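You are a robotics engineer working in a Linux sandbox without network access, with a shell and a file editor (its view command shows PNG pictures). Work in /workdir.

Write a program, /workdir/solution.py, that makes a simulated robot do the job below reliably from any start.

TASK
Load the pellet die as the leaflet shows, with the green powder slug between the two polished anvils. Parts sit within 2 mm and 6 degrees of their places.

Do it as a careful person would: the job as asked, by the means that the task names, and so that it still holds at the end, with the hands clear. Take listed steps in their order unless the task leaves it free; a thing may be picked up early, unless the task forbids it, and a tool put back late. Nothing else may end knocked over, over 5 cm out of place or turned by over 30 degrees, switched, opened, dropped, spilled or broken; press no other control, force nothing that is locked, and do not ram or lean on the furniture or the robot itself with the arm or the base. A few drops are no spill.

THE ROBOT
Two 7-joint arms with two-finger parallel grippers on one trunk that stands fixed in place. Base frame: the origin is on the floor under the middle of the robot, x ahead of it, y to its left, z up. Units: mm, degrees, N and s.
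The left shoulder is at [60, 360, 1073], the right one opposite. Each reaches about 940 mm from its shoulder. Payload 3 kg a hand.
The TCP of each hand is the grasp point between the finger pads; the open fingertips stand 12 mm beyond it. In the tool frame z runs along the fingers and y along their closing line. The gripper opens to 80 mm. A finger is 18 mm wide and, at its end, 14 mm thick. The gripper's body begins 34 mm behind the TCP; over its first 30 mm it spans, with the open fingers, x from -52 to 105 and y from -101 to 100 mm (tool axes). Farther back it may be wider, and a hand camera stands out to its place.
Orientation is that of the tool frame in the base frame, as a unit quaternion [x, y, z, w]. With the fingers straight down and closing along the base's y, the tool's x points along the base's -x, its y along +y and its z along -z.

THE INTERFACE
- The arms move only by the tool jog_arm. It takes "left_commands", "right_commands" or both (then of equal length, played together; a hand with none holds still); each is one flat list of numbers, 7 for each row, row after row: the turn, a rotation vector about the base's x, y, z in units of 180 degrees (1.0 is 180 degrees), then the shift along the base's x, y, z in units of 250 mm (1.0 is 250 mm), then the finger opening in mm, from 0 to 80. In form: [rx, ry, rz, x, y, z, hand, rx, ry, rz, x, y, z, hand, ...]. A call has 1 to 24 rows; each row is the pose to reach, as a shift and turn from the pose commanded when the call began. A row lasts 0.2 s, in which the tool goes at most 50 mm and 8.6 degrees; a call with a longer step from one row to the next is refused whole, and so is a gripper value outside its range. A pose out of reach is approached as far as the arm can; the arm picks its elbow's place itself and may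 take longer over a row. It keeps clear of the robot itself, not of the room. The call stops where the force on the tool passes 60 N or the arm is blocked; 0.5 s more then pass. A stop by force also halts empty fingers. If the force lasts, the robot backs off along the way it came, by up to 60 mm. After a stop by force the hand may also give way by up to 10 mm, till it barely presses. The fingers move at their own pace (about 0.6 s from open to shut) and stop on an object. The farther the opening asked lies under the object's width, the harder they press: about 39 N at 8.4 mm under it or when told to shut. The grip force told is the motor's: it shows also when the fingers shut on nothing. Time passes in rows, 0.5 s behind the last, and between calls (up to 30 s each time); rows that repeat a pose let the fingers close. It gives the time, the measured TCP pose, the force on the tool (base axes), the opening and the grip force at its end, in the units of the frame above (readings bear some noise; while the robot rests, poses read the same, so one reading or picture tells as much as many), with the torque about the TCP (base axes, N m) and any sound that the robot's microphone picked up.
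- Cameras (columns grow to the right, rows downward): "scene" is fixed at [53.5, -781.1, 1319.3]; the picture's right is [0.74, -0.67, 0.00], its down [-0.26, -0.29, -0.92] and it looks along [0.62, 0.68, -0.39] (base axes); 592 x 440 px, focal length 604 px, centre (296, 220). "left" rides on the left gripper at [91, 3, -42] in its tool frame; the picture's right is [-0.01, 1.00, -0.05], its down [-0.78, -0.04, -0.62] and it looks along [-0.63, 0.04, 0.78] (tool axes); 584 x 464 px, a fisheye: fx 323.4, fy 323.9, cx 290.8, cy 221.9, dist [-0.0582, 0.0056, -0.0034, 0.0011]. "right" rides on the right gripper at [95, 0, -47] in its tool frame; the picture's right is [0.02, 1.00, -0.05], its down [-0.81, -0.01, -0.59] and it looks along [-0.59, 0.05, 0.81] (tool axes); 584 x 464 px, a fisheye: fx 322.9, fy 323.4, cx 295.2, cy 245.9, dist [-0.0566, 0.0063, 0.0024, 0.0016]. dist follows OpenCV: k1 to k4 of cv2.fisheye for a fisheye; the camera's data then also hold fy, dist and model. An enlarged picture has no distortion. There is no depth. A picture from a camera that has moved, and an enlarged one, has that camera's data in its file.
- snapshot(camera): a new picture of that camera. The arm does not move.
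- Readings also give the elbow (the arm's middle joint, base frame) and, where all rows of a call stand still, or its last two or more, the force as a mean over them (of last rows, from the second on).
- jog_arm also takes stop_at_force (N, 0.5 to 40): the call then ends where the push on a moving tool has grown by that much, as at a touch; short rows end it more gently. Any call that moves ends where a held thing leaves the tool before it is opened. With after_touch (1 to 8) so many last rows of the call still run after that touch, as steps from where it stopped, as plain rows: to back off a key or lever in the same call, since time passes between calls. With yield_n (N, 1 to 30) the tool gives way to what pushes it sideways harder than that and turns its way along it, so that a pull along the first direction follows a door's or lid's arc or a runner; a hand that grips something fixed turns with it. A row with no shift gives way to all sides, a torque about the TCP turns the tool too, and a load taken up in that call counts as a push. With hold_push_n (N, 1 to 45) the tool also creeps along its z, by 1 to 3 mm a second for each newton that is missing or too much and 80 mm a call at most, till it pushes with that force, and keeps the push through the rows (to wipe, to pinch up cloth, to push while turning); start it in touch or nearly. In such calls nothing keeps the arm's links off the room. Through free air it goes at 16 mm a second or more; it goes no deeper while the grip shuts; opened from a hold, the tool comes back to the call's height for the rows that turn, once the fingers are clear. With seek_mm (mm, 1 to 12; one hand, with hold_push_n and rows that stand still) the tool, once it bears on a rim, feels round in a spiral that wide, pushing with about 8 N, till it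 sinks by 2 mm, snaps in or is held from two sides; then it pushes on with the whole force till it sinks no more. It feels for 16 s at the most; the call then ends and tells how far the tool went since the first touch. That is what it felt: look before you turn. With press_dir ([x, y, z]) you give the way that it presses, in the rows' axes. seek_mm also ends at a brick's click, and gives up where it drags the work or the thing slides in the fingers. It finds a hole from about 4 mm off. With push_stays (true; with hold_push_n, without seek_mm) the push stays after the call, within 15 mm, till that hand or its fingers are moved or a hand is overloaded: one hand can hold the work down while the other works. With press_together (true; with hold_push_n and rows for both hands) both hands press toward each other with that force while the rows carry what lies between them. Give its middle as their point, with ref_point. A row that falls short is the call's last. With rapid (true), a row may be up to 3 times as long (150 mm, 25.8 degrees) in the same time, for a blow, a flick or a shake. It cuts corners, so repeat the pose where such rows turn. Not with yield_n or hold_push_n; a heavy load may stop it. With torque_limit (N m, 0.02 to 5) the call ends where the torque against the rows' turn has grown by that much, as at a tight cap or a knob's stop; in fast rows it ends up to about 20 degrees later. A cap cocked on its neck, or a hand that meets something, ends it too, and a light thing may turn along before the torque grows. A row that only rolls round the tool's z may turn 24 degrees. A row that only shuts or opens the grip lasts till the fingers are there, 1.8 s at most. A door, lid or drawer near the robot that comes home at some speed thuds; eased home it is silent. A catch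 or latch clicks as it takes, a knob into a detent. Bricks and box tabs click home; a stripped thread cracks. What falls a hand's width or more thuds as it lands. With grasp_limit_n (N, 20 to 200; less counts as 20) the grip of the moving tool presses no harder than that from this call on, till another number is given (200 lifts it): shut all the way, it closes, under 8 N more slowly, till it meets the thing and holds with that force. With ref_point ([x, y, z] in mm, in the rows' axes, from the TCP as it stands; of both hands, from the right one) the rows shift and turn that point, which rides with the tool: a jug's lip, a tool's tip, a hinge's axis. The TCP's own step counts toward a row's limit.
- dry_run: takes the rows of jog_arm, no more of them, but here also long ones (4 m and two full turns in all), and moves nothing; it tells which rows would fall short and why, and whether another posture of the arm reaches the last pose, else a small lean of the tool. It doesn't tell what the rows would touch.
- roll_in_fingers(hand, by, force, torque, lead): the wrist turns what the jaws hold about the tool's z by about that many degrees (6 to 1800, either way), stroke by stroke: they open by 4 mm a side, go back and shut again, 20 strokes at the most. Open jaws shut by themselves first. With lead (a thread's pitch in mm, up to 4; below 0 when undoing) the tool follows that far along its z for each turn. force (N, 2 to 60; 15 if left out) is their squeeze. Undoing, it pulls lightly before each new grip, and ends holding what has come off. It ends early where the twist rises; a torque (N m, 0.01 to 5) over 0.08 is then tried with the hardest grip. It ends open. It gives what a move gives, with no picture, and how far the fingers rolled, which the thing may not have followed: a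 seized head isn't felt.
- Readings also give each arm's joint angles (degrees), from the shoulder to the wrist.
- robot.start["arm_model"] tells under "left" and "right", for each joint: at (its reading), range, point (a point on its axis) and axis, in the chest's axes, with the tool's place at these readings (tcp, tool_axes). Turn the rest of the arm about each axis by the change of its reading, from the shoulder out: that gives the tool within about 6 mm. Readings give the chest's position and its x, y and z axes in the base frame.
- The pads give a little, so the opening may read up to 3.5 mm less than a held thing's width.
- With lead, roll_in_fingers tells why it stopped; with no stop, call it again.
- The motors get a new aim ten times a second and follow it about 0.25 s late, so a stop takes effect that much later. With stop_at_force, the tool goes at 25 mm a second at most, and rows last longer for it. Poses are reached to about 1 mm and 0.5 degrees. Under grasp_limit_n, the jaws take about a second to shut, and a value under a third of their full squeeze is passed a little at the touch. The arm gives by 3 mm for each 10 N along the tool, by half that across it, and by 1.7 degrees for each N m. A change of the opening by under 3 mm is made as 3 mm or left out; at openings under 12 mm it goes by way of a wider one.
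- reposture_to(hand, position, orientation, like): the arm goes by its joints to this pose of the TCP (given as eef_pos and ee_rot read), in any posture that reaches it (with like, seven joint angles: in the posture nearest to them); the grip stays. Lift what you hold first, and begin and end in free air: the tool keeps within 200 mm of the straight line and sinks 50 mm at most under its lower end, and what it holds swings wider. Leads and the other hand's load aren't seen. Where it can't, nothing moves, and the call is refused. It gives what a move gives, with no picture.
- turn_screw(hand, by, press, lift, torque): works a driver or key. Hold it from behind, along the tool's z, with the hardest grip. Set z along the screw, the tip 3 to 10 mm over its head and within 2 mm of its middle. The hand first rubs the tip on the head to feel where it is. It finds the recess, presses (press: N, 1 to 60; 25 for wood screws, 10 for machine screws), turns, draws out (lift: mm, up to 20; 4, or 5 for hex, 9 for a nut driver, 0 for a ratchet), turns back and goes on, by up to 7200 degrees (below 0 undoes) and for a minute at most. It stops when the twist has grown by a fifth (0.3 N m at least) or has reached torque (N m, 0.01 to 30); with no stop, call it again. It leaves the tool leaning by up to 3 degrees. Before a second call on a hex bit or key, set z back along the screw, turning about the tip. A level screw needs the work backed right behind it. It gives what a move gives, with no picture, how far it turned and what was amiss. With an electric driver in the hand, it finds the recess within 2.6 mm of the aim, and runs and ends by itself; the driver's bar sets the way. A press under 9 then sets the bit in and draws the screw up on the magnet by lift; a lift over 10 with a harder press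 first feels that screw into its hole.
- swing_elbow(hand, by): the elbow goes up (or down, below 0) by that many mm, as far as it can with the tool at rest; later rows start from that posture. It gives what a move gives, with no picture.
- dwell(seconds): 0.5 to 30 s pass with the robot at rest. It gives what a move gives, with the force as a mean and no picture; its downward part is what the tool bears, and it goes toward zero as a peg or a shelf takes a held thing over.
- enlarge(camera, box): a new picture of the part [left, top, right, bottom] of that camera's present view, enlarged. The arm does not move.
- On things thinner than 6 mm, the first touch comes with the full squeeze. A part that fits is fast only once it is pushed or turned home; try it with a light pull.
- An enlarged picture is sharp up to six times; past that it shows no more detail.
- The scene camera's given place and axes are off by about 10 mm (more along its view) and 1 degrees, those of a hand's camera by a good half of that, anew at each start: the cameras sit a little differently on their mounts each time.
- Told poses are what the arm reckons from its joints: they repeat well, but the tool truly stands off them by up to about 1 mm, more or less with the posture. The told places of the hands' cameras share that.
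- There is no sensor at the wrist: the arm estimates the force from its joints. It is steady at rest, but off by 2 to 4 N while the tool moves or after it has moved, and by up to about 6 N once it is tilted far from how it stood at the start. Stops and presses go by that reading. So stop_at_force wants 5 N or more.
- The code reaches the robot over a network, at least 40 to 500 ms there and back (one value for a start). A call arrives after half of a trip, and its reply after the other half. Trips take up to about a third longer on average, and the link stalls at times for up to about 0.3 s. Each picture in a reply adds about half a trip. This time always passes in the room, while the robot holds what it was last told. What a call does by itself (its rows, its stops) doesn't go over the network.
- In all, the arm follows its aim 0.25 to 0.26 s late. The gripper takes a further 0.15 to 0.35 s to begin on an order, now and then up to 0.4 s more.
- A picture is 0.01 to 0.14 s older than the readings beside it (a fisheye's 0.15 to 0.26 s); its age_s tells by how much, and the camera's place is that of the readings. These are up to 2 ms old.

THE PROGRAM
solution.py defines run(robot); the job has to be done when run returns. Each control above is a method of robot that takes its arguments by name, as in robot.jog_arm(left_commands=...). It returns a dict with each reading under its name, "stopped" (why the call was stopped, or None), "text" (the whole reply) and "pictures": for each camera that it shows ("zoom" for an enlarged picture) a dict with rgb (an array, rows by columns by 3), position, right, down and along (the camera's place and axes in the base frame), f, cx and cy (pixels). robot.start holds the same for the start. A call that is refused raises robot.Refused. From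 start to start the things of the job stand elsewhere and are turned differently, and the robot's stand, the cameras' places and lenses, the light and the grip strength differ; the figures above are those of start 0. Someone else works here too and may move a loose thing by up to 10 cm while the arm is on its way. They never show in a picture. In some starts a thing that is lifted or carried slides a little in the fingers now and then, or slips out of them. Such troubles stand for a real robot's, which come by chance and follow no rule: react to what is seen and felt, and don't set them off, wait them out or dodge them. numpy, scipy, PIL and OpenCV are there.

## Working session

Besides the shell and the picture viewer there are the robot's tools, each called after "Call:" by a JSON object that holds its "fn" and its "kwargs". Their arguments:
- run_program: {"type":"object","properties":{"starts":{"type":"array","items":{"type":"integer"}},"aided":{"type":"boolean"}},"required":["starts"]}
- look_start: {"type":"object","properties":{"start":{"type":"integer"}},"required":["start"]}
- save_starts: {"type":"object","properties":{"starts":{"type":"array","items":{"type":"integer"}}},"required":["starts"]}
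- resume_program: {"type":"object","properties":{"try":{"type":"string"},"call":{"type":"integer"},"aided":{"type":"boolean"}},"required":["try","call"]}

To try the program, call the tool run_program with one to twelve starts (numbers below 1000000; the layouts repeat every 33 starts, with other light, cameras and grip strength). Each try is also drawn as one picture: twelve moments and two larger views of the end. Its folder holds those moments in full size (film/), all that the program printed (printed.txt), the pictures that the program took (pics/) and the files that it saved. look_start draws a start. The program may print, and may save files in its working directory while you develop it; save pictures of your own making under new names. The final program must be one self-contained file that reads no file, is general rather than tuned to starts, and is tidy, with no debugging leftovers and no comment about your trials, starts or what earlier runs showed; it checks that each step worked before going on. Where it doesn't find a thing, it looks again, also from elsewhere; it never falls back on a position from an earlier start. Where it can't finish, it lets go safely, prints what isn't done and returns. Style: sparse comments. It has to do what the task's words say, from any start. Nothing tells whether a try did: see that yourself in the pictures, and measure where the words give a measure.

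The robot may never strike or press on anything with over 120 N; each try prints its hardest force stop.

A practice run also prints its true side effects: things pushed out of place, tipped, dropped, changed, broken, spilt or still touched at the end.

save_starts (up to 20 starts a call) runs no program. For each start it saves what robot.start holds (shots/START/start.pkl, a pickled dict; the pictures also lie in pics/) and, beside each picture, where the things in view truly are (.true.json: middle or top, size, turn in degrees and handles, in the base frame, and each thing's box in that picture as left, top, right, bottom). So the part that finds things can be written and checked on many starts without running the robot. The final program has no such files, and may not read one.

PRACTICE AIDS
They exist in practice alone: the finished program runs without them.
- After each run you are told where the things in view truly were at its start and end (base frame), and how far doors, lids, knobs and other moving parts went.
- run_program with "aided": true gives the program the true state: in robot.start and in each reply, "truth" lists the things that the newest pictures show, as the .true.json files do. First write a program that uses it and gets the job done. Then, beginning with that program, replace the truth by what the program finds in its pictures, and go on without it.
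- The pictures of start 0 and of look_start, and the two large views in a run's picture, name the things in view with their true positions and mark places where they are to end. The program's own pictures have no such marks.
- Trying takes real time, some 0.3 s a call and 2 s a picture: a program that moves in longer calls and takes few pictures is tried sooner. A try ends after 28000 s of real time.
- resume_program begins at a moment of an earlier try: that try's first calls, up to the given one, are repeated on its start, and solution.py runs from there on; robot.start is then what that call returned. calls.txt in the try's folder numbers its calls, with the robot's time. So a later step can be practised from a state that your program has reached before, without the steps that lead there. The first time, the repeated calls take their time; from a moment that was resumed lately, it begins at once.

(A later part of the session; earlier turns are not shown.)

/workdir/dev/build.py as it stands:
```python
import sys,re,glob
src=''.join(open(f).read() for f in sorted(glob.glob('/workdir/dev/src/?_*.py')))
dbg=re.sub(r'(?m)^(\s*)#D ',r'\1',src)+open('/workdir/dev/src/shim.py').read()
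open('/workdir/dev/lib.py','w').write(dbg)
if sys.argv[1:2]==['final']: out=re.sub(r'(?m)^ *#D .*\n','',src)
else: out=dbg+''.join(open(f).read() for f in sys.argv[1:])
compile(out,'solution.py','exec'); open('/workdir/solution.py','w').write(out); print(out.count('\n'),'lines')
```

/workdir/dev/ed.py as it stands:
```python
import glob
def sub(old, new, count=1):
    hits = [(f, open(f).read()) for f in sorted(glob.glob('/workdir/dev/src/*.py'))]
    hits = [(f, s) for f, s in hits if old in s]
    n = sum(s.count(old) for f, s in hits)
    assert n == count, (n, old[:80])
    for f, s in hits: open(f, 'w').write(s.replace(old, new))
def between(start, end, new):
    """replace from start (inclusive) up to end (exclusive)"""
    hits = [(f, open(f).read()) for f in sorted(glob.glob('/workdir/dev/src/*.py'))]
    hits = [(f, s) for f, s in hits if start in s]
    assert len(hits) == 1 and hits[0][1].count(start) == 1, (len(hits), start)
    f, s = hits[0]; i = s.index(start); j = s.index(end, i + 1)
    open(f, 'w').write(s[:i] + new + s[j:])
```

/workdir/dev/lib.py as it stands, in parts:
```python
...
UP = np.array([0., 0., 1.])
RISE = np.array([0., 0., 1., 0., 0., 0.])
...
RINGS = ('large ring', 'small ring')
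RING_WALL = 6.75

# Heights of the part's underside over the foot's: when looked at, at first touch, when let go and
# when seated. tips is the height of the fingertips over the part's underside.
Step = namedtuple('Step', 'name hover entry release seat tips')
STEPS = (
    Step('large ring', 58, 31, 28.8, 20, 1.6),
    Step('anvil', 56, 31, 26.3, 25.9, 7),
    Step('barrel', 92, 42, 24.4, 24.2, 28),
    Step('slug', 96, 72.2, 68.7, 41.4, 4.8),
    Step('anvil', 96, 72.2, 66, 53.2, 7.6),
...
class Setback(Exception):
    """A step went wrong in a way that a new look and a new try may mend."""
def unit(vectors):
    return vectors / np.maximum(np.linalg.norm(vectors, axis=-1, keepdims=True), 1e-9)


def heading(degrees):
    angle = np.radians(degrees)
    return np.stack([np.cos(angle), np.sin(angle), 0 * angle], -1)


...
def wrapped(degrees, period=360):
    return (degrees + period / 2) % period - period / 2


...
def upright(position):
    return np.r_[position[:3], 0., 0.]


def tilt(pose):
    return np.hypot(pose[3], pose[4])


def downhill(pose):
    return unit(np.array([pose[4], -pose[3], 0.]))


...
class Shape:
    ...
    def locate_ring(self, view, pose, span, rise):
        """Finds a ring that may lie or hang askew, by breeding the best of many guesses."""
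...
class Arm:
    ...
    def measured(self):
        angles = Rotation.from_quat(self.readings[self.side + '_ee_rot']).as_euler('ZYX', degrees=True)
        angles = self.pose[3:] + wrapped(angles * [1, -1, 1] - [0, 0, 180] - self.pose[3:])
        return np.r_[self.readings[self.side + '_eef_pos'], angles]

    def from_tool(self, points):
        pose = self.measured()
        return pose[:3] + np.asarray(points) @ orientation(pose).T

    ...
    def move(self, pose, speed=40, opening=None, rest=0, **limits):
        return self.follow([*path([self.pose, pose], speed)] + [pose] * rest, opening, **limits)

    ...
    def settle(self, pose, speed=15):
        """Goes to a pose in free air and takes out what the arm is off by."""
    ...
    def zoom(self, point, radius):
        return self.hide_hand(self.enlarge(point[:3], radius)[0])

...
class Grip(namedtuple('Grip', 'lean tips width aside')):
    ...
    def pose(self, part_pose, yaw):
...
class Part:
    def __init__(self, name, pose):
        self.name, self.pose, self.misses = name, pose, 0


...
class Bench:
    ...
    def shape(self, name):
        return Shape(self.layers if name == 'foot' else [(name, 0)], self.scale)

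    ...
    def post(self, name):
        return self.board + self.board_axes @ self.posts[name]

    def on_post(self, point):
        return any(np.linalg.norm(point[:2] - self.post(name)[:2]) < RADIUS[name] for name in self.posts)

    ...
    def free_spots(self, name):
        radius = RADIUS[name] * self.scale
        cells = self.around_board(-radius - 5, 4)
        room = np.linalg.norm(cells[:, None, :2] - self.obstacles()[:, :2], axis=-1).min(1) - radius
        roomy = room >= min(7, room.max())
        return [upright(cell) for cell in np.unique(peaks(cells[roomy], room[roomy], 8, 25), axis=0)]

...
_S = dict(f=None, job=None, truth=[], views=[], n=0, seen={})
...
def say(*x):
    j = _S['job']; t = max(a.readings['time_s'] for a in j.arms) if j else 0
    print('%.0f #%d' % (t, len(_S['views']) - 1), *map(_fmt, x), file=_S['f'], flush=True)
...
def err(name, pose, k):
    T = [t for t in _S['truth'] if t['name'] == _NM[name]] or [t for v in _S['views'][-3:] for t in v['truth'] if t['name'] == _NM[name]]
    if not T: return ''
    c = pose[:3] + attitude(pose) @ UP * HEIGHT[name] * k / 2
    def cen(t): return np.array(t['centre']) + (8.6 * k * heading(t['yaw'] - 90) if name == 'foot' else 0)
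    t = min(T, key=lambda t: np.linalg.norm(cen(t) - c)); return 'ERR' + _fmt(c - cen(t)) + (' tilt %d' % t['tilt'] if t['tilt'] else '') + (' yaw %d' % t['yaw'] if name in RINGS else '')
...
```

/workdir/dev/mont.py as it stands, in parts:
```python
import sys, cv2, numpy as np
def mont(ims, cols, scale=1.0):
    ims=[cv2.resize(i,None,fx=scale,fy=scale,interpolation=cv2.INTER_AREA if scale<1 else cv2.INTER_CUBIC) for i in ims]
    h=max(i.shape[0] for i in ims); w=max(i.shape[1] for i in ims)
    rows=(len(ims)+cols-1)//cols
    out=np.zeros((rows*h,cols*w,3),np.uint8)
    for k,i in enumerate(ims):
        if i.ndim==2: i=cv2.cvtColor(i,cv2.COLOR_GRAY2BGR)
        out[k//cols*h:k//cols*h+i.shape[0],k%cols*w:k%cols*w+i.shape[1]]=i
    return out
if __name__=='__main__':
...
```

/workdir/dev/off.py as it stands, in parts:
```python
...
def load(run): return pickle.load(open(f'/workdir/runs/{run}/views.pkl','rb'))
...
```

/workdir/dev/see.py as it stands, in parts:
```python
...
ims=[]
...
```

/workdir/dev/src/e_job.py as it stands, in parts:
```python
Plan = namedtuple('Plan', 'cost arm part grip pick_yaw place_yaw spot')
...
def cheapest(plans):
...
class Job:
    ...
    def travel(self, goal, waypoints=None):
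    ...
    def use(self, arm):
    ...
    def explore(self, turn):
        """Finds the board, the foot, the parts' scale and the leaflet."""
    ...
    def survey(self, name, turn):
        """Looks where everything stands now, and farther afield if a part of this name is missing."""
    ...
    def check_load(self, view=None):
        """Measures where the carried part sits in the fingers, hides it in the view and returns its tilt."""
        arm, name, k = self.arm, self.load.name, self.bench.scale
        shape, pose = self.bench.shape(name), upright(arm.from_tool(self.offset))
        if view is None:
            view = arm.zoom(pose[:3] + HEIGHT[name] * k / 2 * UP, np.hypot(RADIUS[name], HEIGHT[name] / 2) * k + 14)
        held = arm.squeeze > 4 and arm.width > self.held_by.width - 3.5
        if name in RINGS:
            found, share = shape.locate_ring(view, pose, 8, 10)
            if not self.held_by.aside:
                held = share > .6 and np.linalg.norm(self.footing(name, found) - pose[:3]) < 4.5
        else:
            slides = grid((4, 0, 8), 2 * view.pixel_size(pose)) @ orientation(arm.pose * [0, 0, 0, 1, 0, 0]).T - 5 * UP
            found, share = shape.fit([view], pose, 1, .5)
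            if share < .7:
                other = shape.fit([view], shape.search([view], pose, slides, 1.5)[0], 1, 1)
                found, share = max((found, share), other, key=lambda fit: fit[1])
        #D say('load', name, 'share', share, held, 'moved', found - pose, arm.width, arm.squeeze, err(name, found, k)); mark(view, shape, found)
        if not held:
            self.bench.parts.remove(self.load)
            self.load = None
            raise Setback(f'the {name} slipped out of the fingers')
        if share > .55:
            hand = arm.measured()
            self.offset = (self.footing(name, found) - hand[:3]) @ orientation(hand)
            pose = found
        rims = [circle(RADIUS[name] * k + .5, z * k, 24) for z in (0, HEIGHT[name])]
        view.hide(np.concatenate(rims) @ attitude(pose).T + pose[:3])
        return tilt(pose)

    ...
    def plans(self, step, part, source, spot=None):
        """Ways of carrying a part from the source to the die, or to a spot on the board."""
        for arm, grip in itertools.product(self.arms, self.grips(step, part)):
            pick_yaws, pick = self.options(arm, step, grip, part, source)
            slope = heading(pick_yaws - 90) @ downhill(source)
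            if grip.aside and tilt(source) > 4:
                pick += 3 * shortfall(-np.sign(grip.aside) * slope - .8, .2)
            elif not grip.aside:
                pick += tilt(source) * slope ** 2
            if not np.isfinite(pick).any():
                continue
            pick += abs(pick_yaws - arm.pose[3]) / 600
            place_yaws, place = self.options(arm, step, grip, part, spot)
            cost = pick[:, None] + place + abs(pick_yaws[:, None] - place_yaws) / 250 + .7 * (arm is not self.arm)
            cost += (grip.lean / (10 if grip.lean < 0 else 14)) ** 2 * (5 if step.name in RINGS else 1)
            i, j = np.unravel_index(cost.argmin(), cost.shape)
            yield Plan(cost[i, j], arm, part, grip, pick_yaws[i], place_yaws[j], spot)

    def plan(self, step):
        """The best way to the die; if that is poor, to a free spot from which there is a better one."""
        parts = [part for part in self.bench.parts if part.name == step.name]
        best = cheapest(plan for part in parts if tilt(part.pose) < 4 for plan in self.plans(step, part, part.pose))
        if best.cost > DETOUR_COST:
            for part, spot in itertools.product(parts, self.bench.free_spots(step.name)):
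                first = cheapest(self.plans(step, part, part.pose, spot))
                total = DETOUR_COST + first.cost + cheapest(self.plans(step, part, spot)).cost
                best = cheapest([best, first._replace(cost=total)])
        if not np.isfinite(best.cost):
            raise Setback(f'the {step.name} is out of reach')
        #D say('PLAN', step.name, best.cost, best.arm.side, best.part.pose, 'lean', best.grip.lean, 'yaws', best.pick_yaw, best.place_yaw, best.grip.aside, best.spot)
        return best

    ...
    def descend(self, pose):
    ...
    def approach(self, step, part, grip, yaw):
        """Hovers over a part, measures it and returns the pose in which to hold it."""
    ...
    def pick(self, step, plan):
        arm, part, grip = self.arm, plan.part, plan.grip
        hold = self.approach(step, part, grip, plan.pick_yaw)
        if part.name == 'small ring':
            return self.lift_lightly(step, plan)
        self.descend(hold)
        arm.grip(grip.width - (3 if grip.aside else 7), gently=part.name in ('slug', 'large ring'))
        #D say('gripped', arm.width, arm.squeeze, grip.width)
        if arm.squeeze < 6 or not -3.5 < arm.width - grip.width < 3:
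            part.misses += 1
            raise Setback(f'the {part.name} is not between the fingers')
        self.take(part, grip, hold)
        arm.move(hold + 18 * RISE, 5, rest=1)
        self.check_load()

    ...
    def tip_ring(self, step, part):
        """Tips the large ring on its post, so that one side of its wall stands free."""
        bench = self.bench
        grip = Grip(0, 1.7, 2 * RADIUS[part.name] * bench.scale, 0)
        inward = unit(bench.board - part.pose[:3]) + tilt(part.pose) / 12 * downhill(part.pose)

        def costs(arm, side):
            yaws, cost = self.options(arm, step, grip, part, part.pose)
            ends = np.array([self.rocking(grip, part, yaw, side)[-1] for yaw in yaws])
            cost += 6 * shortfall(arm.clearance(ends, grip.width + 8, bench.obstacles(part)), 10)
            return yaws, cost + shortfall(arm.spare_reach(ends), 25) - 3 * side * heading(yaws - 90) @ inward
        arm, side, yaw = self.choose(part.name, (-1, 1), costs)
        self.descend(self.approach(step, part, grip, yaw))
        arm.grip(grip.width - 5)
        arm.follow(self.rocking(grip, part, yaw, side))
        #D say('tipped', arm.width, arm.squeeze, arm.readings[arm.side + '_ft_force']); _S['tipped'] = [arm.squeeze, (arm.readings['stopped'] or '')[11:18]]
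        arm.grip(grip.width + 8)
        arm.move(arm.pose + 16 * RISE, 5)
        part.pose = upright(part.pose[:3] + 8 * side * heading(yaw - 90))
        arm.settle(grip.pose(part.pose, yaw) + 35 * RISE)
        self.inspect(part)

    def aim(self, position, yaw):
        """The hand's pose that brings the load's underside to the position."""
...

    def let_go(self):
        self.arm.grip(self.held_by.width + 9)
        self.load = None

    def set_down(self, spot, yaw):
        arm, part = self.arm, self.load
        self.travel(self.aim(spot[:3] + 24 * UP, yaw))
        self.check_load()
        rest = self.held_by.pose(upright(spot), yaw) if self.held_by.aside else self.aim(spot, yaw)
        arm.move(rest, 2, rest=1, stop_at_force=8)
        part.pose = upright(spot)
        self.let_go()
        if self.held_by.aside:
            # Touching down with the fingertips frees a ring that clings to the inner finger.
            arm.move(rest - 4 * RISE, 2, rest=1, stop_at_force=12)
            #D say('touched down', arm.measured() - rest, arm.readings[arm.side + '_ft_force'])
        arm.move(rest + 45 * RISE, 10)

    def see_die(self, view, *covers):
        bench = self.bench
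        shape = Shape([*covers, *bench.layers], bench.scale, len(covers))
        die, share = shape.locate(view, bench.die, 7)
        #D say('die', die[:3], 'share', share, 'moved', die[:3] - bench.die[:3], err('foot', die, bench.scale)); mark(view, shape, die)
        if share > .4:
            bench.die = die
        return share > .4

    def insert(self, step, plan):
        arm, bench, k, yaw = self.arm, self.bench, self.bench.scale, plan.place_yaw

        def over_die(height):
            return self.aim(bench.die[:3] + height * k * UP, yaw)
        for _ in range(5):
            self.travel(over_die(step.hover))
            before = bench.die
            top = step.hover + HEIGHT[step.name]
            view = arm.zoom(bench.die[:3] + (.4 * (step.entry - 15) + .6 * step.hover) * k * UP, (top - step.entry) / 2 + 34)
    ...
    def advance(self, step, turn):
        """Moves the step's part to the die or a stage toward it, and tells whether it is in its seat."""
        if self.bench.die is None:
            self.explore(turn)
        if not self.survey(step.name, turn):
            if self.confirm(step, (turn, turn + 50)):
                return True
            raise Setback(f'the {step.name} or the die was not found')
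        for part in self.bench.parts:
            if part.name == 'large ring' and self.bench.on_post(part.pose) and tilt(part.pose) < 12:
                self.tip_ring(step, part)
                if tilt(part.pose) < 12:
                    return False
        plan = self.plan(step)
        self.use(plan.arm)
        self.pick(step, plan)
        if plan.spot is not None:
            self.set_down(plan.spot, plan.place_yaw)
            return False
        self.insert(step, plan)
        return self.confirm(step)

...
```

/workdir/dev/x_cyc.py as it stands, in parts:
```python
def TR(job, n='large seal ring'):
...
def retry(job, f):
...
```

```bash
cd /workdir; for s in 7 0; do grep -E " X |Error|Setback" runs/040_start$s/out.txt | cut -c1-120; done
```

```text
58 #13 X 0 0 [0.000 row 10 ] tilt 2 true 2 drift [0.0 0.0]
74 #15 X 0 1 [16.80 row 17 ] tilt 24 true 24 drift [0.0 0.0]
98 #19 X    down [6.70 43.10] 1.349 [0.0 -160.0]
129 #24 X    back [5.60 18.30] 0.742 4.35 [5.0 172.0]
150 #26 X 1 0 [0.100 ] tilt 7 true 7 drift [0.0 0.0]
174 #30 X    down [6.70 42.10] 1.349 [0.0 156.0]
202 #35 X    back [5.30 17.40] 0.701 4.35 [5.0 137.0]
221 #37 X 2 0 [0.000 ] tilt 7 true 7 drift [0.0 0.0]
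248 #41 X    down [6.70 43.70] 1.349 [0.0 149.0]
278 #46 X    back [5.30 12.60] 0.726 4.35 [4.0 140.0]
301 #48 X 3 0 [24.00 ] tilt 4 true 4 drift [4.0 -8.0]
320 #50 X 3 1 [26.90 ] tilt 4 true 4 drift [2.0 -10.0]
337 #52 X 3 2 [16.70 row 17 ] tilt 8 true 9 drift [4.0 -7.0]
360 #56 X    down [7.00 37.50] 1.349 [0.0 179.0]
390 #61 X    back [5.30 16.60] 0.679 4.35 [5.0 -127.0]
408 #63 X 4 0 [0.200 row 13 ] tilt 7 true 7 drift [0.0 1.0]
433 #67 X    down [7.30 19.10] 1.349 [0.0 -162.0]
466 #72 X    back [5.00 12.10] 0.652 5.35 [9.0 -103.0]
474 #73 X   setback the large ring lies otherwise than it seemed
492 #75 X 5 0 [0.100 ] tilt 25 true 25 drift [2.0 -2.0]
517 #79 X    down [7.00 18.70] 1.349 [0.0 -105.0]
545 #84 X    back [5.30 17.10] 0.739 4.35 [0.0 -99.0]
565 #86 X 6 0 [0.000 ] tilt 5 true 5 drift [0.0 1.0]
589 #90 X    down [7.30 20.80] 1.349 [0.0 -117.0]
619 #95 X    back [4.80 12.00] 0.695 5.35 [9.0 -73.0]
627 #96 X   setback the large ring lies otherwise than it seemed
647 #98 X 7 0 [0.100 row 16 ] tilt 20 true 20 drift [0.0 1.0]
670 #102 X    down [6.70 38.30] 1.349 [0.0 -71.0]
698 #107 X    back [4.50 12.30] 0.642 4.35 [3.0 -71.0]
62 #13 X 0 0 [0.100 row 10 ] tilt 1 true 1 drift [-1.0 0.0]
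80 #15 X 0 1 [0.100 row 11 ] tilt 2 true 2 drift [0.0 1.0]
95 #17 X 0 2 [0.800 row 10 ] tilt 2 true 2 drift [-1.0 1.0]
112 #19 X 0 3 [6.20 ] tilt 22 true 22 drift [0.0 0.0]
136 #23 X    down [7.00 29.50] 2.07 [0.0 -3.0]
167 #28 X    back [5.80 12.40] 0.678 4.07 [6.0 27.0]
183 #30 X 1 0 [0.100 row 9 (] tilt 7 true 7 drift [0.0 0.0]
209 #34 X    down [7.00 29.10] 2.07 [0.0 38.0]
239 #39 X    back [5.40 12.70] 0.686 4.07 [5.0 161.0]
255 #41 X 2 0 [1.000 row 7 (] tilt 7 true 7 drift [0.0 0.0]
280 #45 X    down [7.00 30.00] 2.07 [0.0 145.0]
305 #50 X    back [5.80 13.40] 0.694 3.07 [5.0 148.0]
321 #52 X 3 0 [0.200 row 11 ] tilt 5 true 5 drift [0.0 0.0]
344 #56 X    down [7.00 30.10] 2.07 [0.0 137.0]
372 #61 X    back [5.80 12.90] 0.669 4.07 [5.0 151.0]
390 #63 X 4 0 [0.800 row 15 ] tilt 3 true 3 drift [0.0 0.0]
403 #65 X 4 1 [1.300 row 4 (] tilt 5 true 5 drift [0.0 0.0]
428 #69 X    down [7.00 29.70] 2.07 [0.0 138.0]
457 #74 X    back [5.40 13.50] 0.696 4.07 [5.0 121.0]
475 #76 X 5 0 [0.900 row 11 ] tilt 6 true 6 drift [0.0 0.0]
501 #80 X    down [7.00 29.80] 2.07 [0.0 116.0]
528 #85 X    back [4.80 10.30] 0.680 4.07 [5.0 -174.0]
547 #87 X 6 0 [0.000 ] tilt 7 true 7 drift [0.0 0.0]
572 #91 X    down [7.00 31.40] 2.07 [0.0 -166.0]
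605 #96 X    back [5.40 10.60] 0.712 4.07 [6.0 -175.0]
625 #98 X 7 0 [0.000 ] tilt 7 true 7 drift [0.0 0.0]
648 #102 X    down [7.00 29.20] 2.07 [0.0 -168.0]
679 #107 X    back [4.80 9.20] 0.625 4.07 [7.0 -169.0]
```

```bash
cd /workdir/dev; python3 - <<'E'
from ed import *
sub("arm.grip(grip.width - (3 if grip.aside else 7), gently=part.name in ('slug', 'large ring'))", "arm.grip(3 if grip.aside else grip.width - 7, gently=part.name in ('slug', 'large ring'))")
E
sed -n '1,/^def experiment/p' x_cyc.py > x_wedge.py; cat >> x_wedge.py <<'E'
    job.explore(0); job.survey('large ring', 0)
    b, step = job.bench, STEPS[0]; k = b.scale
    part = _S['part'] = [p for p in b.parts if p.name == 'large ring'][0]
    def carry(spots):
        plan = cheapest(p for s in spots for p in job.plans(step, part, part.pose, s))
        job.use(plan.arm); job.pick(step, plan); return plan
    for n in range(9):
        retry(job, lambda: job.tip_ring(step, part))
        if tilt(part.pose) > 4.5: break
    say('X tips', n + 1, k)
    plan = retry(job, lambda: carry(b.free_spots(part.name)[:2])); job.set_down(plan.spot, plan.place_yaw)
    arm, grip, yaw, spot = job.arm, plan.grip, plan.place_yaw, plan.spot
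    def hangs():
        arm.zoom(spot[:3], 50); return TR(job)[2] - spot[2] > 7
    out = {0: '', 3: ''}
    for i in range(44):
        ask = (0, 3)[i % 2]
        hold = retry(job, lambda: job.approach(step, part, grip, yaw)); job.descend(hold)
        rel = (TR(job)[4] - yaw) % 30
        arm.grip(ask, gently=ask > 0); w = arm.width
        rest = grip.pose(spot, yaw + 8)
        arm.move(hold + 15 * RISE, 5, rest=10); arm.move(rest + 15 * RISE, 5, rest=5); arm.move(rest + 3 * RISE, 5, rest=1)
        arm.grip(grip.width + 9); arm.move(rest + 15 * RISE, 5)
        res = ''
        for name in 'PLR':
            if not hangs(): break
            res += name
            if name == 'P':
                arm.move(rest - RISE, 3, rest=1); arm.grip(grip.width + 20)
            elif name == 'L':
                arm.move(rest - 3 * RISE, 3, rest=1); arm.move(rest - 3 * RISE + [0, 0, 0, 15, 0, 0], rest=1)
            else:
                arm.move(rest + [0, 0, 0, 0, 0, -8 * np.sign(grip.aside)], 3, rest=1); arm.grip(grip.width + 20)
            arm.move(rest + 15 * RISE, 5); arm.grip(grip.width + 9)
        out[ask] += ' %d:%.1f%s' % (rel, w, res)
        arm.move(rest + 26 * RISE, 10); part.pose = upright(np.r_[TR(job)[:2], spot[2]])
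        if i % 22 == 21: say('X hard', *out[0].split()); say('X soft', *out[3].split()); out = {0: '', 3: ''}
E
cd ..; python3 dev/build.py dev/x_wedge.py
```

```text
1505 lines
```

Call:
{"fn": "run_program", "kwargs": {"starts": [40,12], "aided": true}}

```text
start 40: the program ran to its end; ended at 674 s after 517 calls; force stops 0; side effects: die seal is still touched; picture: runs/041_start40/film.png
truly, at the start (base frame, mm): die foot middle [740.0, -5.0, 874.0], turned 79.0 degrees; large seal ring middle [757.0, 339.0, 881.0], turned 168.0 degrees; polished anvil middle [723.0, 167.0, 878.0], turned -103.0 degrees; die barrel middle [829.0, 341.0, 893.0], turned -18.0 degrees; green powder slug middle [720.0, 93.0, 876.0], turned 24.0 degrees; polished anvil middle [809.0, 149.0, 878.0], turned -62.0 degrees; long plunger middle [807.0, 108.0, 894.0], turned 166.0 degrees; small seal ring middle [743.0, 255.0, 881.0], turned 171.0 degrees; die leaflet middle [820.0, -296.0, 992.0], turned -86.0 degrees; chalk suspension tube middle [980.0, -206.0, 908.0], turned -84.0 degrees; die parts board middle [778.0, 217.0, 871.0], turned -99.0 degrees; yellow tube rack middle [982.0, -224.0, 881.0], turned -84.0 degrees
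truly, at the end (base frame, mm): die foot middle [740.0, -5.0, 874.0], turned 79.0 degrees; large seal ring middle [799.0, 196.0, 940.0], turned 102.0 degrees; polished anvil middle [816.0, 182.0, 878.0], turned -102.0 degrees; die barrel middle [830.0, 342.0, 893.0], turned -17.0 degrees; green powder slug middle [723.0, 93.0, 876.0], turned 24.0 degrees; polished anvil middle [810.0, 150.0, 878.0], turned -62.0 degrees; long plunger middle [809.0, 109.0, 894.0], turned 167.0 degrees; small seal ring middle [748.0, 254.0, 881.0], turned 172.0 degrees; die parts board middle [784.0, 217.0, 871.0], turned -98.0 degrees; balance tare button middle [964.0, 216.0, 911.0], slid to -0.0 (shut 0.0, open 3.0); glass rod middle [918.0, 51.0, 863.0], turned -84.0 degrees; balance power switch middle [947.0, 358.0, 910.0], turned to -7.0 degrees (shut -7.0, open 7.0); hot plate stirrer heat dial middle [973.0, 75.0, 912.0], turned to 63.9 degrees (shut 0.0, open 240.0); hot plate stirrer power switch middle [979.0, 27.0, 905.0], turned to -7.0 degrees (shut -7.0, open 7.0); main bench first top drawer middle [845.0, 129.0, 687.0], slid to 0.0 (shut 0.0, open 370.0); balance middle [1059.0, 297.0, 897.0], turned -84.0 degrees
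truly, parts that move: balance tare button slides from 0 (shut) to 3 (open) mm: -0 at the start, -0 to -0 on the way, -0 at the end; balance power switch turns from -7 (shut) to 7 (open) degrees: -7 at the start, -7 to -7 on the way, -7 at the end; hot plate stirrer heat dial turns from 0 (shut) to 240 (open) degrees: 63.9 at the start, 63.9 to 63.9 on the way, 63.9 at the end; hot plate stirrer power switch turns from -7 (shut) to 7 (open) degrees: -7 at the start, -7 to -7 on the way, -7 at the end; balance pan slides from -1 (shut) to 6 (open) mm: 0 at the start, 0 to 0 on the way, 0 at the end; hot plate stirrer speed dial turns from 0 (shut) to 240 (open) degrees: 93.3 at the start, 93.3 to 93.3 on the way, 93.3 at the end; main bench first top drawer slides from 0 (shut) to 370 (open) mm: 0 at the start, 0 to 0 on the way, 0 at the end
n debug_run
    _S['job'] = Job(robot); (globals().get('experiment') or Job.run)(_S['job'])
                            ~~~~~~~~~~~~~~~~~~~~~~~~~~~~~~~~~~~~~~~~^^^^^^^^^^^
  File "solution.py", line 1486, in experiment
    hold = retry(job, lambda: job.approach(step, part, grip, yaw)); job.descend(hold)
  File "solution.py", line 1467, in retry
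    raise Setback('stuck')
<run_path>.Setback: stuck

start 12: the program ran to its end; ended at 1188 s after 700 calls; force stops 0; side effects: none; picture: runs/041_start12/film.png
truly, at the start (base frame, mm): die foot middle [739.0, -79.0, 864.0], turned -25.0 degrees; large seal ring middle [661.0, 260.0, 869.0], turned 172.0 degrees; polished anvil middle [729.0, 126.0, 866.0], turned 92.0 degrees; die barrel middle [744.0, 262.0, 882.0], turned -13.0 degrees; green powder slug middle [672.0, 119.0, 865.0], turned -49.0 degrees; polished anvil middle [677.0, 9.0, 866.0], turned -115.0 degrees; long plunger middle [776.0, 27.0, 883.0], turned 151.0 degrees; small seal ring middle [672.0, 178.0, 869.0], turned -169.0 degrees; die leaflet middle [756.0, -361.0, 982.0], turned -88.0 degrees; die parts board middle [712.0, 152.0, 860.0], turned -83.0 degrees; balance power switch middle [898.0, 289.0, 900.0], turned to -7.0 degrees (shut -7.0, open 7.0); chalk suspension tube middle [924.0, -274.0, 900.0], turned -85.0 degrees; chalk suspension tube middle [918.0, -201.0, 900.0], turned -85.0 degrees; settled oxide tube middle [931.0, -348.0, 900.0], turned -85.0 degrees; wax tube middle [935.0, -384.0, 900.0], turned -85.0 degrees; balance tare button middle [913.0, 148.0, 901.0], slid to -0.0 (shut 0.0, open 3.0)
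truly, at the end (base frame, mm): die foot middle [739.0, -79.0, 864.0], turned -25.0 degrees; large seal ring middle [693.0, 65.0, 861.0], turned 63.0 degrees; polished anvil middle [729.0, 126.0, 866.0], turned 92.0 degrees; die barrel middle [744.0, 262.0, 882.0], turned -13.0 degrees; green powder slug middle [672.0, 119.0, 865.0], turned -49.0 degrees; polished anvil middle [677.0, 9.0, 867.0], turned -115.0 degrees; long plunger middle [776.0, 27.0, 883.0], turned 151.0 degrees; small seal ring middle [672.0, 178.0, 869.0], turned -169.0 degrees; die parts board middle [712.0, 152.0, 860.0], turned -83.0 degrees; glass rod middle [865.0, -17.0, 853.0], turned -85.0 degrees; balance tare button middle [913.0, 148.0, 901.0], slid to -0.0 (shut 0.0, open 3.0); hot plate stirrer heat dial middle [918.0, 8.0, 904.0], turned to 180.1 degrees (shut 0.0, open 240.0); main bench first top drawer middle [793.0, 62.0, 677.0], slid to 0.0 (shut 0.0, open 370.0); hot plate stirrer power switch middle [924.0, -42.0, 896.0], turned to -7.0 degrees (shut -7.0, open 7.0); balance power switch middle [898.0, 289.0, 900.0], turned to -7.0 degrees (shut -7.0, open 7.0); chalk suspension tube middle [918.0, -201.0, 900.0], turned -85.0 degrees
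truly, parts that move: balance power switch turns from -7 (shut) to 7 (open) degrees: -7 at the start, -7 to -7 on the way, -7 at the end; balance tare button slides from 0 (shut) to 3 (open) mm: -0 at the start, -0 to -0 on the way, -0 at the end; hot plate stirrer heat dial turns from 0 (shut) to 240 (open) degrees: 180.1 at the start, 180.1 to 180.1 on the way, 180.1 at the end; hot plate stirrer power switch turns from -7 (shut) to 7 (open) degrees: -7 at the start, -7 to -7 on the way, -7 at the end; hot plate stirrer speed dial turns from 0 (shut) to 240 (open) degrees: 70.2 at the start, 70.2 to 70.2 on the way, 70.2 at the end; balance pan slides from -1 (shut) to 6 (open) mm: 0 at the start, 0 to 0 on the way, 0 at the end; main bench first top drawer slides from 0 (shut) to 370 (open) mm: 0 at the start, 0 to 0 on the way, 0 at the end
```

```bash
cd /workdir; for s in 40 12; do grep -E " X |Error|Setback" runs/041_start$s/out.txt | cut -c1-320; done
```

```text
74 #15 X tips 2 0.943
528 #66 X hard 28:6.5PL 1:7.1 18:7.1 5:7.1 24:7.1 10:7.1 28:6.8P 14:6.8 2:7.1 22:7.1 10:6.8
528 #66 X soft 21:7.1 10:7.4 28:7.1 15:7.1 3:7.1 20:7.1 5:7.4 23:7.1 12:7.1 0:7.1P 21:7.1
661 #81 X   setback the large ring is not where it was seen
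665 #82 X   setback the large ring is not where it was seen
668 #83 X   setback the large ring is not where it was seen
672 #84 X   setback the large ring is not where it was seen
    raise Setback('stuck')
<run_path>.Setback: stuck
85 #13 X tips 1 0.961
120 #17 X   setback the large ring lies otherwise than it seemed
661 #62 X hard 12:6.6 28:6.6 19:6.9 3:6.9 20:6.9 10:6.9 26:6.6 14:6.6 28:6.9 11:6.9 26:6.6
661 #62 X soft 20:7.2 10:7.2 26:6.9 11:6.9 28:6.9P 19:6.9 5:7.2 21:7.2 5:7.2 18:6.9 4:6.9
1188 #108 X hard 10:6.9 25:6.9 9:6.9 26:6.9 10:6.9 24:6.9 8:6.9 23:6.9 9:6.9 24:6.9 11:6.9
1188 #108 X soft 17:6.9 3:6.9 19:6.9 3:6.9 17:6.9 1:6.9P 16:6.9 1:6.6P 18:6.9 2:6.9 19:6.9
```

```bash
cd /workdir; python3 - <<'E'
import pickle
L=pickle.load(open('runs/041_start40/views.pkl','rb'))
for i,v in enumerate(L):
    t=[t for t in v['truth'] if t['name']=='large seal ring']
    if t and (i>=74 or 17<=i<=23): print(i,[round(x,1) for x in v['pose']],t[0]['centre'],t[0]['tilt'],t[0]['yaw'])
E
python3 dev/see.py 4 .75 041_start40:20,21,22,77-81
```

```text
17 [np.float64(753.3), np.float64(339.4), np.float64(918.2), np.float64(205.9), np.float64(-0.1), np.float64(0.2)] [761.0, 325.0, 899.0] 23 175.0
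18 [np.float64(767.1), np.float64(206.2), np.float64(915.7), np.float64(252.8), np.float64(-0.2), np.float64(-0.0)] [784.0, 202.0, 897.0] 24 -138.0
19 [np.float64(765.0), np.float64(207.1), np.float64(908.4), np.float64(252.6), np.float64(0.0), np.float64(-0.0)] [781.0, 204.0, 872.0] 0 -139.0
20 [np.float64(764.3), np.float64(205.0), np.float64(898.3), np.float64(260.6), np.float64(0.0), np.float64(0.0)] [787.0, 202.0, 887.0] 0 -129.0
21 [np.float64(763.6), np.float64(205.0), np.float64(899.1), np.float64(260.6), np.float64(-0.0), np.float64(0.2)] [786.0, 202.0, 887.0] 0 -128.0
22 [np.float64(764.0), np.float64(205.3), np.float64(897.9), np.float64(260.7), np.float64(-0.1), np.float64(0.1)] [786.0, 206.0, 872.0] 0 -116.0
23 [np.float64(767.9), np.float64(212.2), np.float64(908.8), np.float64(252.8), np.float64(-0.2), np.float64(-0.0)] [786.0, 206.0, 872.0] 0 -116.0
74 [np.float64(763.2), np.float64(205.3), np.float64(898.1), np.float64(260.5), np.float64(0.0), np.float64(-0.2)] [781.0, 202.0, 872.0] 0 96.0
75 [np.float64(762.4), np.float64(207.7), np.float64(908.5), np.float64(252.4), np.float64(0.0), np.float64(-0.2)] [781.0, 202.0, 872.0] 0 96.0
76 [np.float64(764.0), np.float64(205.5), np.float64(898.2), np.float64(260.7), np.float64(0.0), np.float64(-0.2)] [782.0, 202.0, 872.0] 0 105.0
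77 [np.float64(764.5), np.float64(207.9), np.float64(908.4), np.float64(252.7), np.float64(0.0), np.float64(-0.2)] [782.0, 202.0, 872.0] 0 105.0
78 [np.float64(764.5), np.float64(204.1), np.float64(897.6), np.float64(260.5), np.float64(0.0), np.float64(-0.2)] [787.0, 201.0, 887.0] 0 111.0
79 [np.float64(764.1), np.float64(204.3), np.float64(896.8), np.float64(260.5), np.float64(0.0), np.float64(-0.2)] [786.0, 201.0, 887.0] 0 111.0
80 [np.float64(764.5), np.float64(204.2), np.float64(897.6), np.float64(260.9), np.float64(0.1), np.float64(0.1)] [787.0, 201.0, 887.0] 0 111.0
81 [np.float64(768.5), np.float64(204.8), np.float64(908.9), np.float64(252.8), np.float64(0.1), np.float64(0.1)] [790.0, 198.0, 900.0] 5 102.0
82 [np.float64(771.4), np.float64(204.2), np.float64(908.4), np.float64(252.8), np.float64(0.1), np.float64(0.1)] [793.0, 198.0, 900.0] 5 102.0
83 [np.float64(775.1), np.float64(204.0), np.float64(908.8), np.float64(252.8), np.float64(0.0), np.float64(-0.2)] [796.0, 197.0, 900.0] 4 102.0
84 [np.float64(778.1), np.float64(202.7), np.float64(908.2), np.float64(252.8), np.float64(0.0), np.float64(-0.2)] [799.0, 196.0, 899.0] 4 102.0
8
```

View /workdir/dev/m1.png

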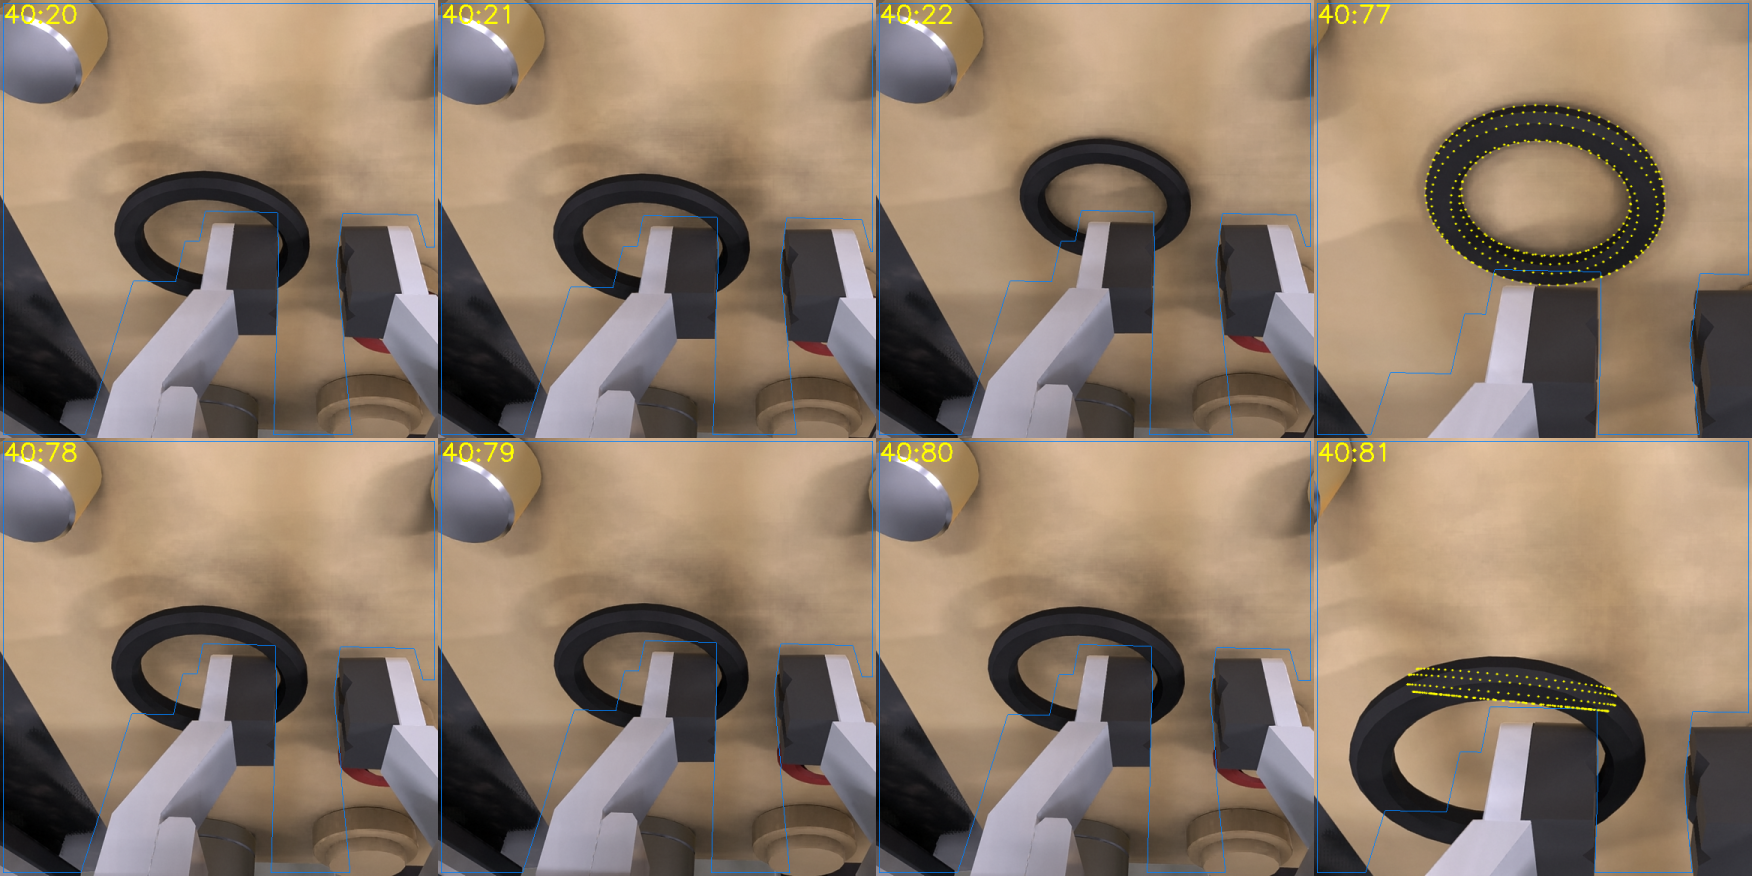

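```bash
cd /workdir/dev; python3 - <<'E'
from ed import *
between("    def let_go(self):", "    def see_die(", '''    def let_go(self):
        self.arm.grip(self.held_by.width + 9)
        self.load = None

    def clings(self, part):
        """Whether a ring that was let go has come along on the inner finger; it is then gripped again."""
        arm, grip = self.arm, self.held_by
        if not grip.aside:
            return False
        pose = upright(arm.from_tool(self.offset - [0, np.sign(grip.aside) * (arm.width - grip.width) / 2, 0]))
        share = self.bench.shape(part.name).locate_ring(arm.zoom(pose, 40), pose, 4, 6)[1]
        #D say('CLINGS' if share > .65 else 'clings', share, err(part.name, pose, self.bench.scale))
        if share > .65:
            arm.grip(WALL_OPENING, gently=True)
            self.load = part
        return share > .65

    def set_down(self, spot, yaw):
        arm, part = self.arm, self.load
        for press in (10, 28, 38, 38):
            self.travel(self.aim(spot[:3] + 24 * UP, yaw))
            self.check_load()
            rest = self.held_by.pose(upright(spot), yaw) if self.held_by.aside else self.aim(spot, yaw)
            arm.move(rest, 2, rest=1, stop_at_force=8)
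            part.pose, part.misses = upright(spot), 0
            self.let_go()
            if self.held_by.aside:
                # Touching down strips the ring off the inner finger.
                arm.move(rest - press / 3 * RISE, 2, rest=1, stop_at_force=press)
                #D say('touched down', arm.measured() - rest, arm.readings[arm.side + '_ft_force'])
            arm.move(rest + 40 * RISE, 10)
            if not self.clings(part):
                return
        raise Setback(f'the {part.name} sticks to a finger')

''')
sub("""                bench.parts.remove(self.load)
                self.let_go()
                arm.settle(np.r_[arm.pose[:2], over_die(step.hover)[2], goal[3:]], 8)
                return
""", """                self.let_go()
                arm.move(np.r_[arm.pose[:2], over_die(step.hover)[2], goal[3:]], 8, rest=1)
                if self.clings(plan.part):
                    raise Setback(f'the {step.name} sticks to a finger')
                return bench.parts.remove(plan.part)
""")
sub("arm.grip(3 if grip.aside", "arm.grip(WALL_OPENING if grip.aside")
sub("RING_WALL = 6.75\n", "RING_WALL = 6.75\nWALL_OPENING = 3\n# From this tilt on, one side of the large ring stands clear of its post.\nTIPPED = 4.5\n")
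sub("tilt(source) > 4:", "tilt(source) > TIPPED - 1:")
sub("""        best = cheapest(plan for part in parts if tilt(part.pose) < 4 for plan in self.plans(step, part, part.pose))""",
    """        level = [part for part in parts if tilt(part.pose) < (8 if step.name == 'small ring' else TIPPED)]
        best = cheapest(plan for part in level for plan in self.plans(step, part, part.pose))""")
sub("""        for part in self.bench.parts:
            if part.name == 'large ring' and self.bench.on_post(part.pose) and tilt(part.pose) < 12:
                self.tip_ring(step, part)
                if tilt(part.pose) < 12:
                    return False
""", """        for part in self.bench.parts:
            if part.name == 'large ring' and self.bench.on_post(part.pose) and (tilt(part.pose) < TIPPED or part.misses > 1):
                self.tip_ring(step, part)
                if tilt(part.pose) < TIPPED:
                    return False
""")
sub("""        inward = unit(bench.board - part.pose[:3]) + tilt(part.pose) / 12 * downhill(part.pose)
""", """        inward = unit(bench.board - part.pose[:3]) + tilt(part.pose) / 12 * downhill(part.pose)
        inward = unit(inward + (part.origin - part.pose[:3]) / 18)
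""")
sub("self.name, self.pose, self.misses = name, pose, 0", "self.name, self.pose, self.origin, self.misses = name, pose, pose[:3], 0")
sub("        part.pose = upright(part.pose[:3] + 8 * side * heading(yaw - 90))\n", "        part.pose, part.misses = upright(part.pose[:3] + 8 * side * heading(yaw - 90)), 0\n")
E
python3 - <<'E'
s=open('/workdir/dev/x_wedge.py').read()
s=s[:s.index("    out = {0")]+'''    for i in range(24):
        t = TR(job); y = yaw + wrapped(t[4] + .5 - yaw, 30)
        retry(job, lambda: job.pick(step, Plan(0, arm, part, grip, y, y, spot))); w = arm.width, arm.squeeze
        rest = grip.pose(spot, y)
        arm.move(rest + 15 * RISE, 5, rest=5); arm.move(rest + 3 * RISE, 5, rest=1)
        job.let_go(); arm.move(rest + 30 * RISE, 8)
        if job.clings(part): job.set_down(spot, y)
        say('X', w, TR(job))
        part.pose = upright(np.r_[TR(job)[:2], spot[2]])
'''
open('/workdir/dev/x_wedge.py','w').write(s)
E
cd ..; python3 dev/build.py dev/x_wedge.py
```

```text
1514 lines
```

Call:
{"fn": "run_program", "kwargs": {"starts": [40], "aided": true}}

```text
start 40: the program ran to its end; ended at 92 s after 79 calls; force stops 0; side effects: none; picture: runs/042_start40/film.png
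truly, at the start (base frame, mm): die foot middle [740.0, -5.0, 874.0], turned 79.0 degrees; large seal ring middle [757.0, 339.0, 881.0], turned 168.0 degrees; polished anvil middle [723.0, 167.0, 878.0], turned -103.0 degrees; die barrel middle [829.0, 341.0, 893.0], turned -18.0 degrees; green powder slug middle [720.0, 93.0, 876.0], turned 24.0 degrees; polished anvil middle [809.0, 149.0, 878.0], turned -62.0 degrees; long plunger middle [807.0, 108.0, 894.0], turned 166.0 degrees; small seal ring middle [743.0, 255.0, 881.0], turned 171.0 degrees; die leaflet middle [820.0, -296.0, 992.0], turned -86.0 degrees; chalk suspension tube middle [980.0, -206.0, 908.0], turned -84.0 degrees; die parts board middle [778.0, 217.0, 871.0], turned -99.0 degrees; yellow tube rack middle [982.0, -224.0, 881.0], turned -84.0 degrees
truly, at the end (base frame, mm): die foot middle [740.0, -5.0, 874.0], turned 79.0 degrees; large seal ring middle [759.0, 325.0, 881.0], turned 176.0 degrees; polished anvil middle [723.0, 168.0, 878.0], turned -103.0 degrees; die barrel middle [829.0, 342.0, 893.0], turned -18.0 degrees; green powder slug middle [720.0, 94.0, 876.0], turned 24.0 degrees; polished anvil middle [808.0, 150.0, 878.0], turned -62.0 degrees; long plunger middle [806.0, 109.0, 894.0], turned 166.0 degrees; small seal ring middle [743.0, 256.0, 881.0], turned 171.0 degrees; die parts board middle [777.0, 218.0, 871.0], turned -99.0 degrees; balance power switch middle [947.0, 358.0, 910.0], turned to -7.0 degrees (shut -7.0, open 7.0); balance tare button middle [964.0, 216.0, 911.0], slid to -0.0 (shut 0.0, open 3.0); balance middle [1059.0, 297.0, 897.0], turned -84.0 degrees; main bench first top drawer middle [845.0, 129.0, 687.0], slid to 0.0 (shut 0.0, open 370.0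); glass rod middle [918.0, 51.0, 863.0], turned -84.0 degrees; hot plate stirrer heat dial middle [973.0, 75.0, 912.0], turned to 63.9 degrees (shut 0.0, open 240.0); balance pan middle [1101.0, 301.0, 946.0], slid to 0.0 (shut -1.0, open 6.0)
truly, parts that move: balance tare button slides from 0 (shut) to 3 (open) mm: -0 at the start, -0 to -0 on the way, -0 at the end; balance power switch turns from -7 (shut) to 7 (open) degrees: -7 at the start, -7 to -7 on the way, -7 at the end; hot plate stirrer heat dial turns from 0 (shut) to 240 (open) degrees: 63.9 at the start, 63.9 to 63.9 on the way, 63.9 at the end; hot plate stirrer power switch turns from -7 (shut) to 7 (open) degrees: -7 at the start, -7 to -7 on the way, -7 at the end; balance pan slides from -1 (shut) to 6 (open) mm: 0 at the start, 0 to 0 on the way, 0 at the end; hot plate stirrer speed dial turns from 0 (shut) to 240 (open) degrees: 93.3 at the start, 93.3 to 93.3 on the way, 93.3 at the end; main bench first top drawer slides from 0 (shut) to 370 (open) mm: 0 at the start, 0 to 0 on the way, 0 at the end
File "solution.py", line 1268, in set_down
    self.travel(self.aim(spot[:3] + 24 * UP, yaw))
    ~~~~~~~~~~~^^^^^^^^^^^^^^^^^^^^^^^^^^^^^^^^^^^
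  File "solution.py", line 906, in travel
    self.check_load()
    ~~~~~~~~~~~~~~~^^
  File "solution.py", line 1048, in check_load
    raise Setback(f'the {name} slipped out of the fingers')
<run_path>.Setback: the large ring slipped out of the fingers
```

```bash
cd /workdir; grep -iE " X tips|clings|touched|Error|Setback" runs/042_start40/out.txt | cut -c1-100
```

```text
80 #15 X tips 2 0.942
    raise Setback(f'the {name} slipped out of the fingers')
<run_path>.Setback: the large ring slipped out of the fingers
```

```bash
cd /workdir; grep -v "^ " runs/042_start40/out.txt | tail -22 | cut -c1-200; tail -8 runs/042_start40/calls.txt | cut -c1-260; python3 dev/see.py 3 .8 042_start40:16-18
```

```text
60 #12 STOP stopped in row 11 (left hand): the held thing left the tool; the comma [758.3 334.5 894.2 199.0 -0.1 -8.9] aim [762.2 324.3 894.6 199.2 0.0 -13.0] [0.000 -1.500 0.400] 38.40 0.600 [4.7 39.
60 #12 tipped 38.40 0.600 [0.000 -1.500 0.400]
64 #13 inspect large ring [756.9 339.3 879.5 1.5 0.4] share 0.746 moved [-2.9 8.2 0.4] ERR[0.9 0.2 -0.2] tilt 2 yaw 170
64 #13 TIP large ring -2.92 left 199.2 -1
64 #13 route [759.8 331.1 927.8 199.2 0.0 0.0] [756.9 339.2 918.4 199.2 0.0 0.0] gap 20.15 7 [759.8 331.1 918.4] 927.8 927.8 0 [0.2 35.0 2.6 89.5 -1.9 55.4 22.4]
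66 #14 inspect large ring [756.6 339.5 879.3 1.5 0.4] share 0.757 moved [-0.3 0.2 -0.2] ERR[0.6 0.4 -0.3] tilt 2 yaw 170
75 #14 STOP stopped in row 17 (left hand): the held thing left the tool; the comma [761.1 324.7 894.8 199.3 -0.1 -13.1] aim [761.6 325.1 894.8 199.2 0.0 -13.0] [-0.900 -0.900 -0.700] 49.90 0.200 [7.8 
75 #14 tipped 49.90 0.200 [-0.900 -0.900 -0.700]
79 #14 settle miss [0.3 0.1 0.7 -0.0 0.0 0.1]
80 #15 inspect large ring [761.7 326.3 878.9 22.2 9.2] share 0.920 moved [2.4 -5.7 -0.4] ERR[0.0 0.4 0.0] tilt 24 yaw 175
80 #15 X tips 2 0.942
80 #15 route [759.2 331.9 928.0 199.2 0.0 0.0] [754.3 340.8 925.1 206.2 0.0 0.0] gap 19.45 7 [759.2 331.9 925.1] 928.0 928.0 0 [0.7 35.1 2.0 89.5 -1.3 55.4 22.2]
83 #15 settle miss [-0.2 -0.0 -0.8 0.0 0.0 0.0]
84 #16 inspect large ring [761.6 326.4 878.8 22.2 9.2] share 0.918 moved [-0.1 0.1 -0.0] ERR[-0.0 0.5 -0.0] tilt 24 yaw 175
89 #16 gripped 6.80 26.50 6.36
91 #17 load large ring share 0.882 True moved [-0.5 2.9 -0.4 23.1 10.0] 6.80 26.40 ERR[0.2 -0.1 -0.5] tilt 25 yaw 176
91 #17 route [754.2 340.9 917.8 206.2 0.0 0.0] [758.1 202.5 916.8 244.0 0.0 0.0] gap 18.31 7 [756.0 277.5 916.8] 930.2 930.2 0 [1.1 34.7 0.5 91.6 -0.3 53.6 28.0]
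92 #17 STOP stopped in row 3 (left hand): the held thing left the tool; the comman [754.7 326.7 930.1 215.6 -0.1 0.1] aim [758.1 202.5 916.8 244.0 0.0 0.0] [-1.100 -1.300 -1.000] 1.900 0.000 [3.5 33.9
92 #18 load large ring share 0.238 False moved [-0.9 5.9 -3.6 -35.3 21.3] 1.900 0.000 ERR[6.3 -4.5 24.7] tilt 25 yaw 176
Traceback (most recent call last):
<run_path>.Setback: the large ring slipped out of the fingers
92 #18 cpu 13.16
72 84.0 s enlarge
73 85.3 s jog_arm
74 86.9 s jog_arm
75 89.3 s jog_arm
76 90.8 s jog_arm
77 90.9 s enlarge
78 92.2 s jog_arm
79 92.3 s enlarge
3
```

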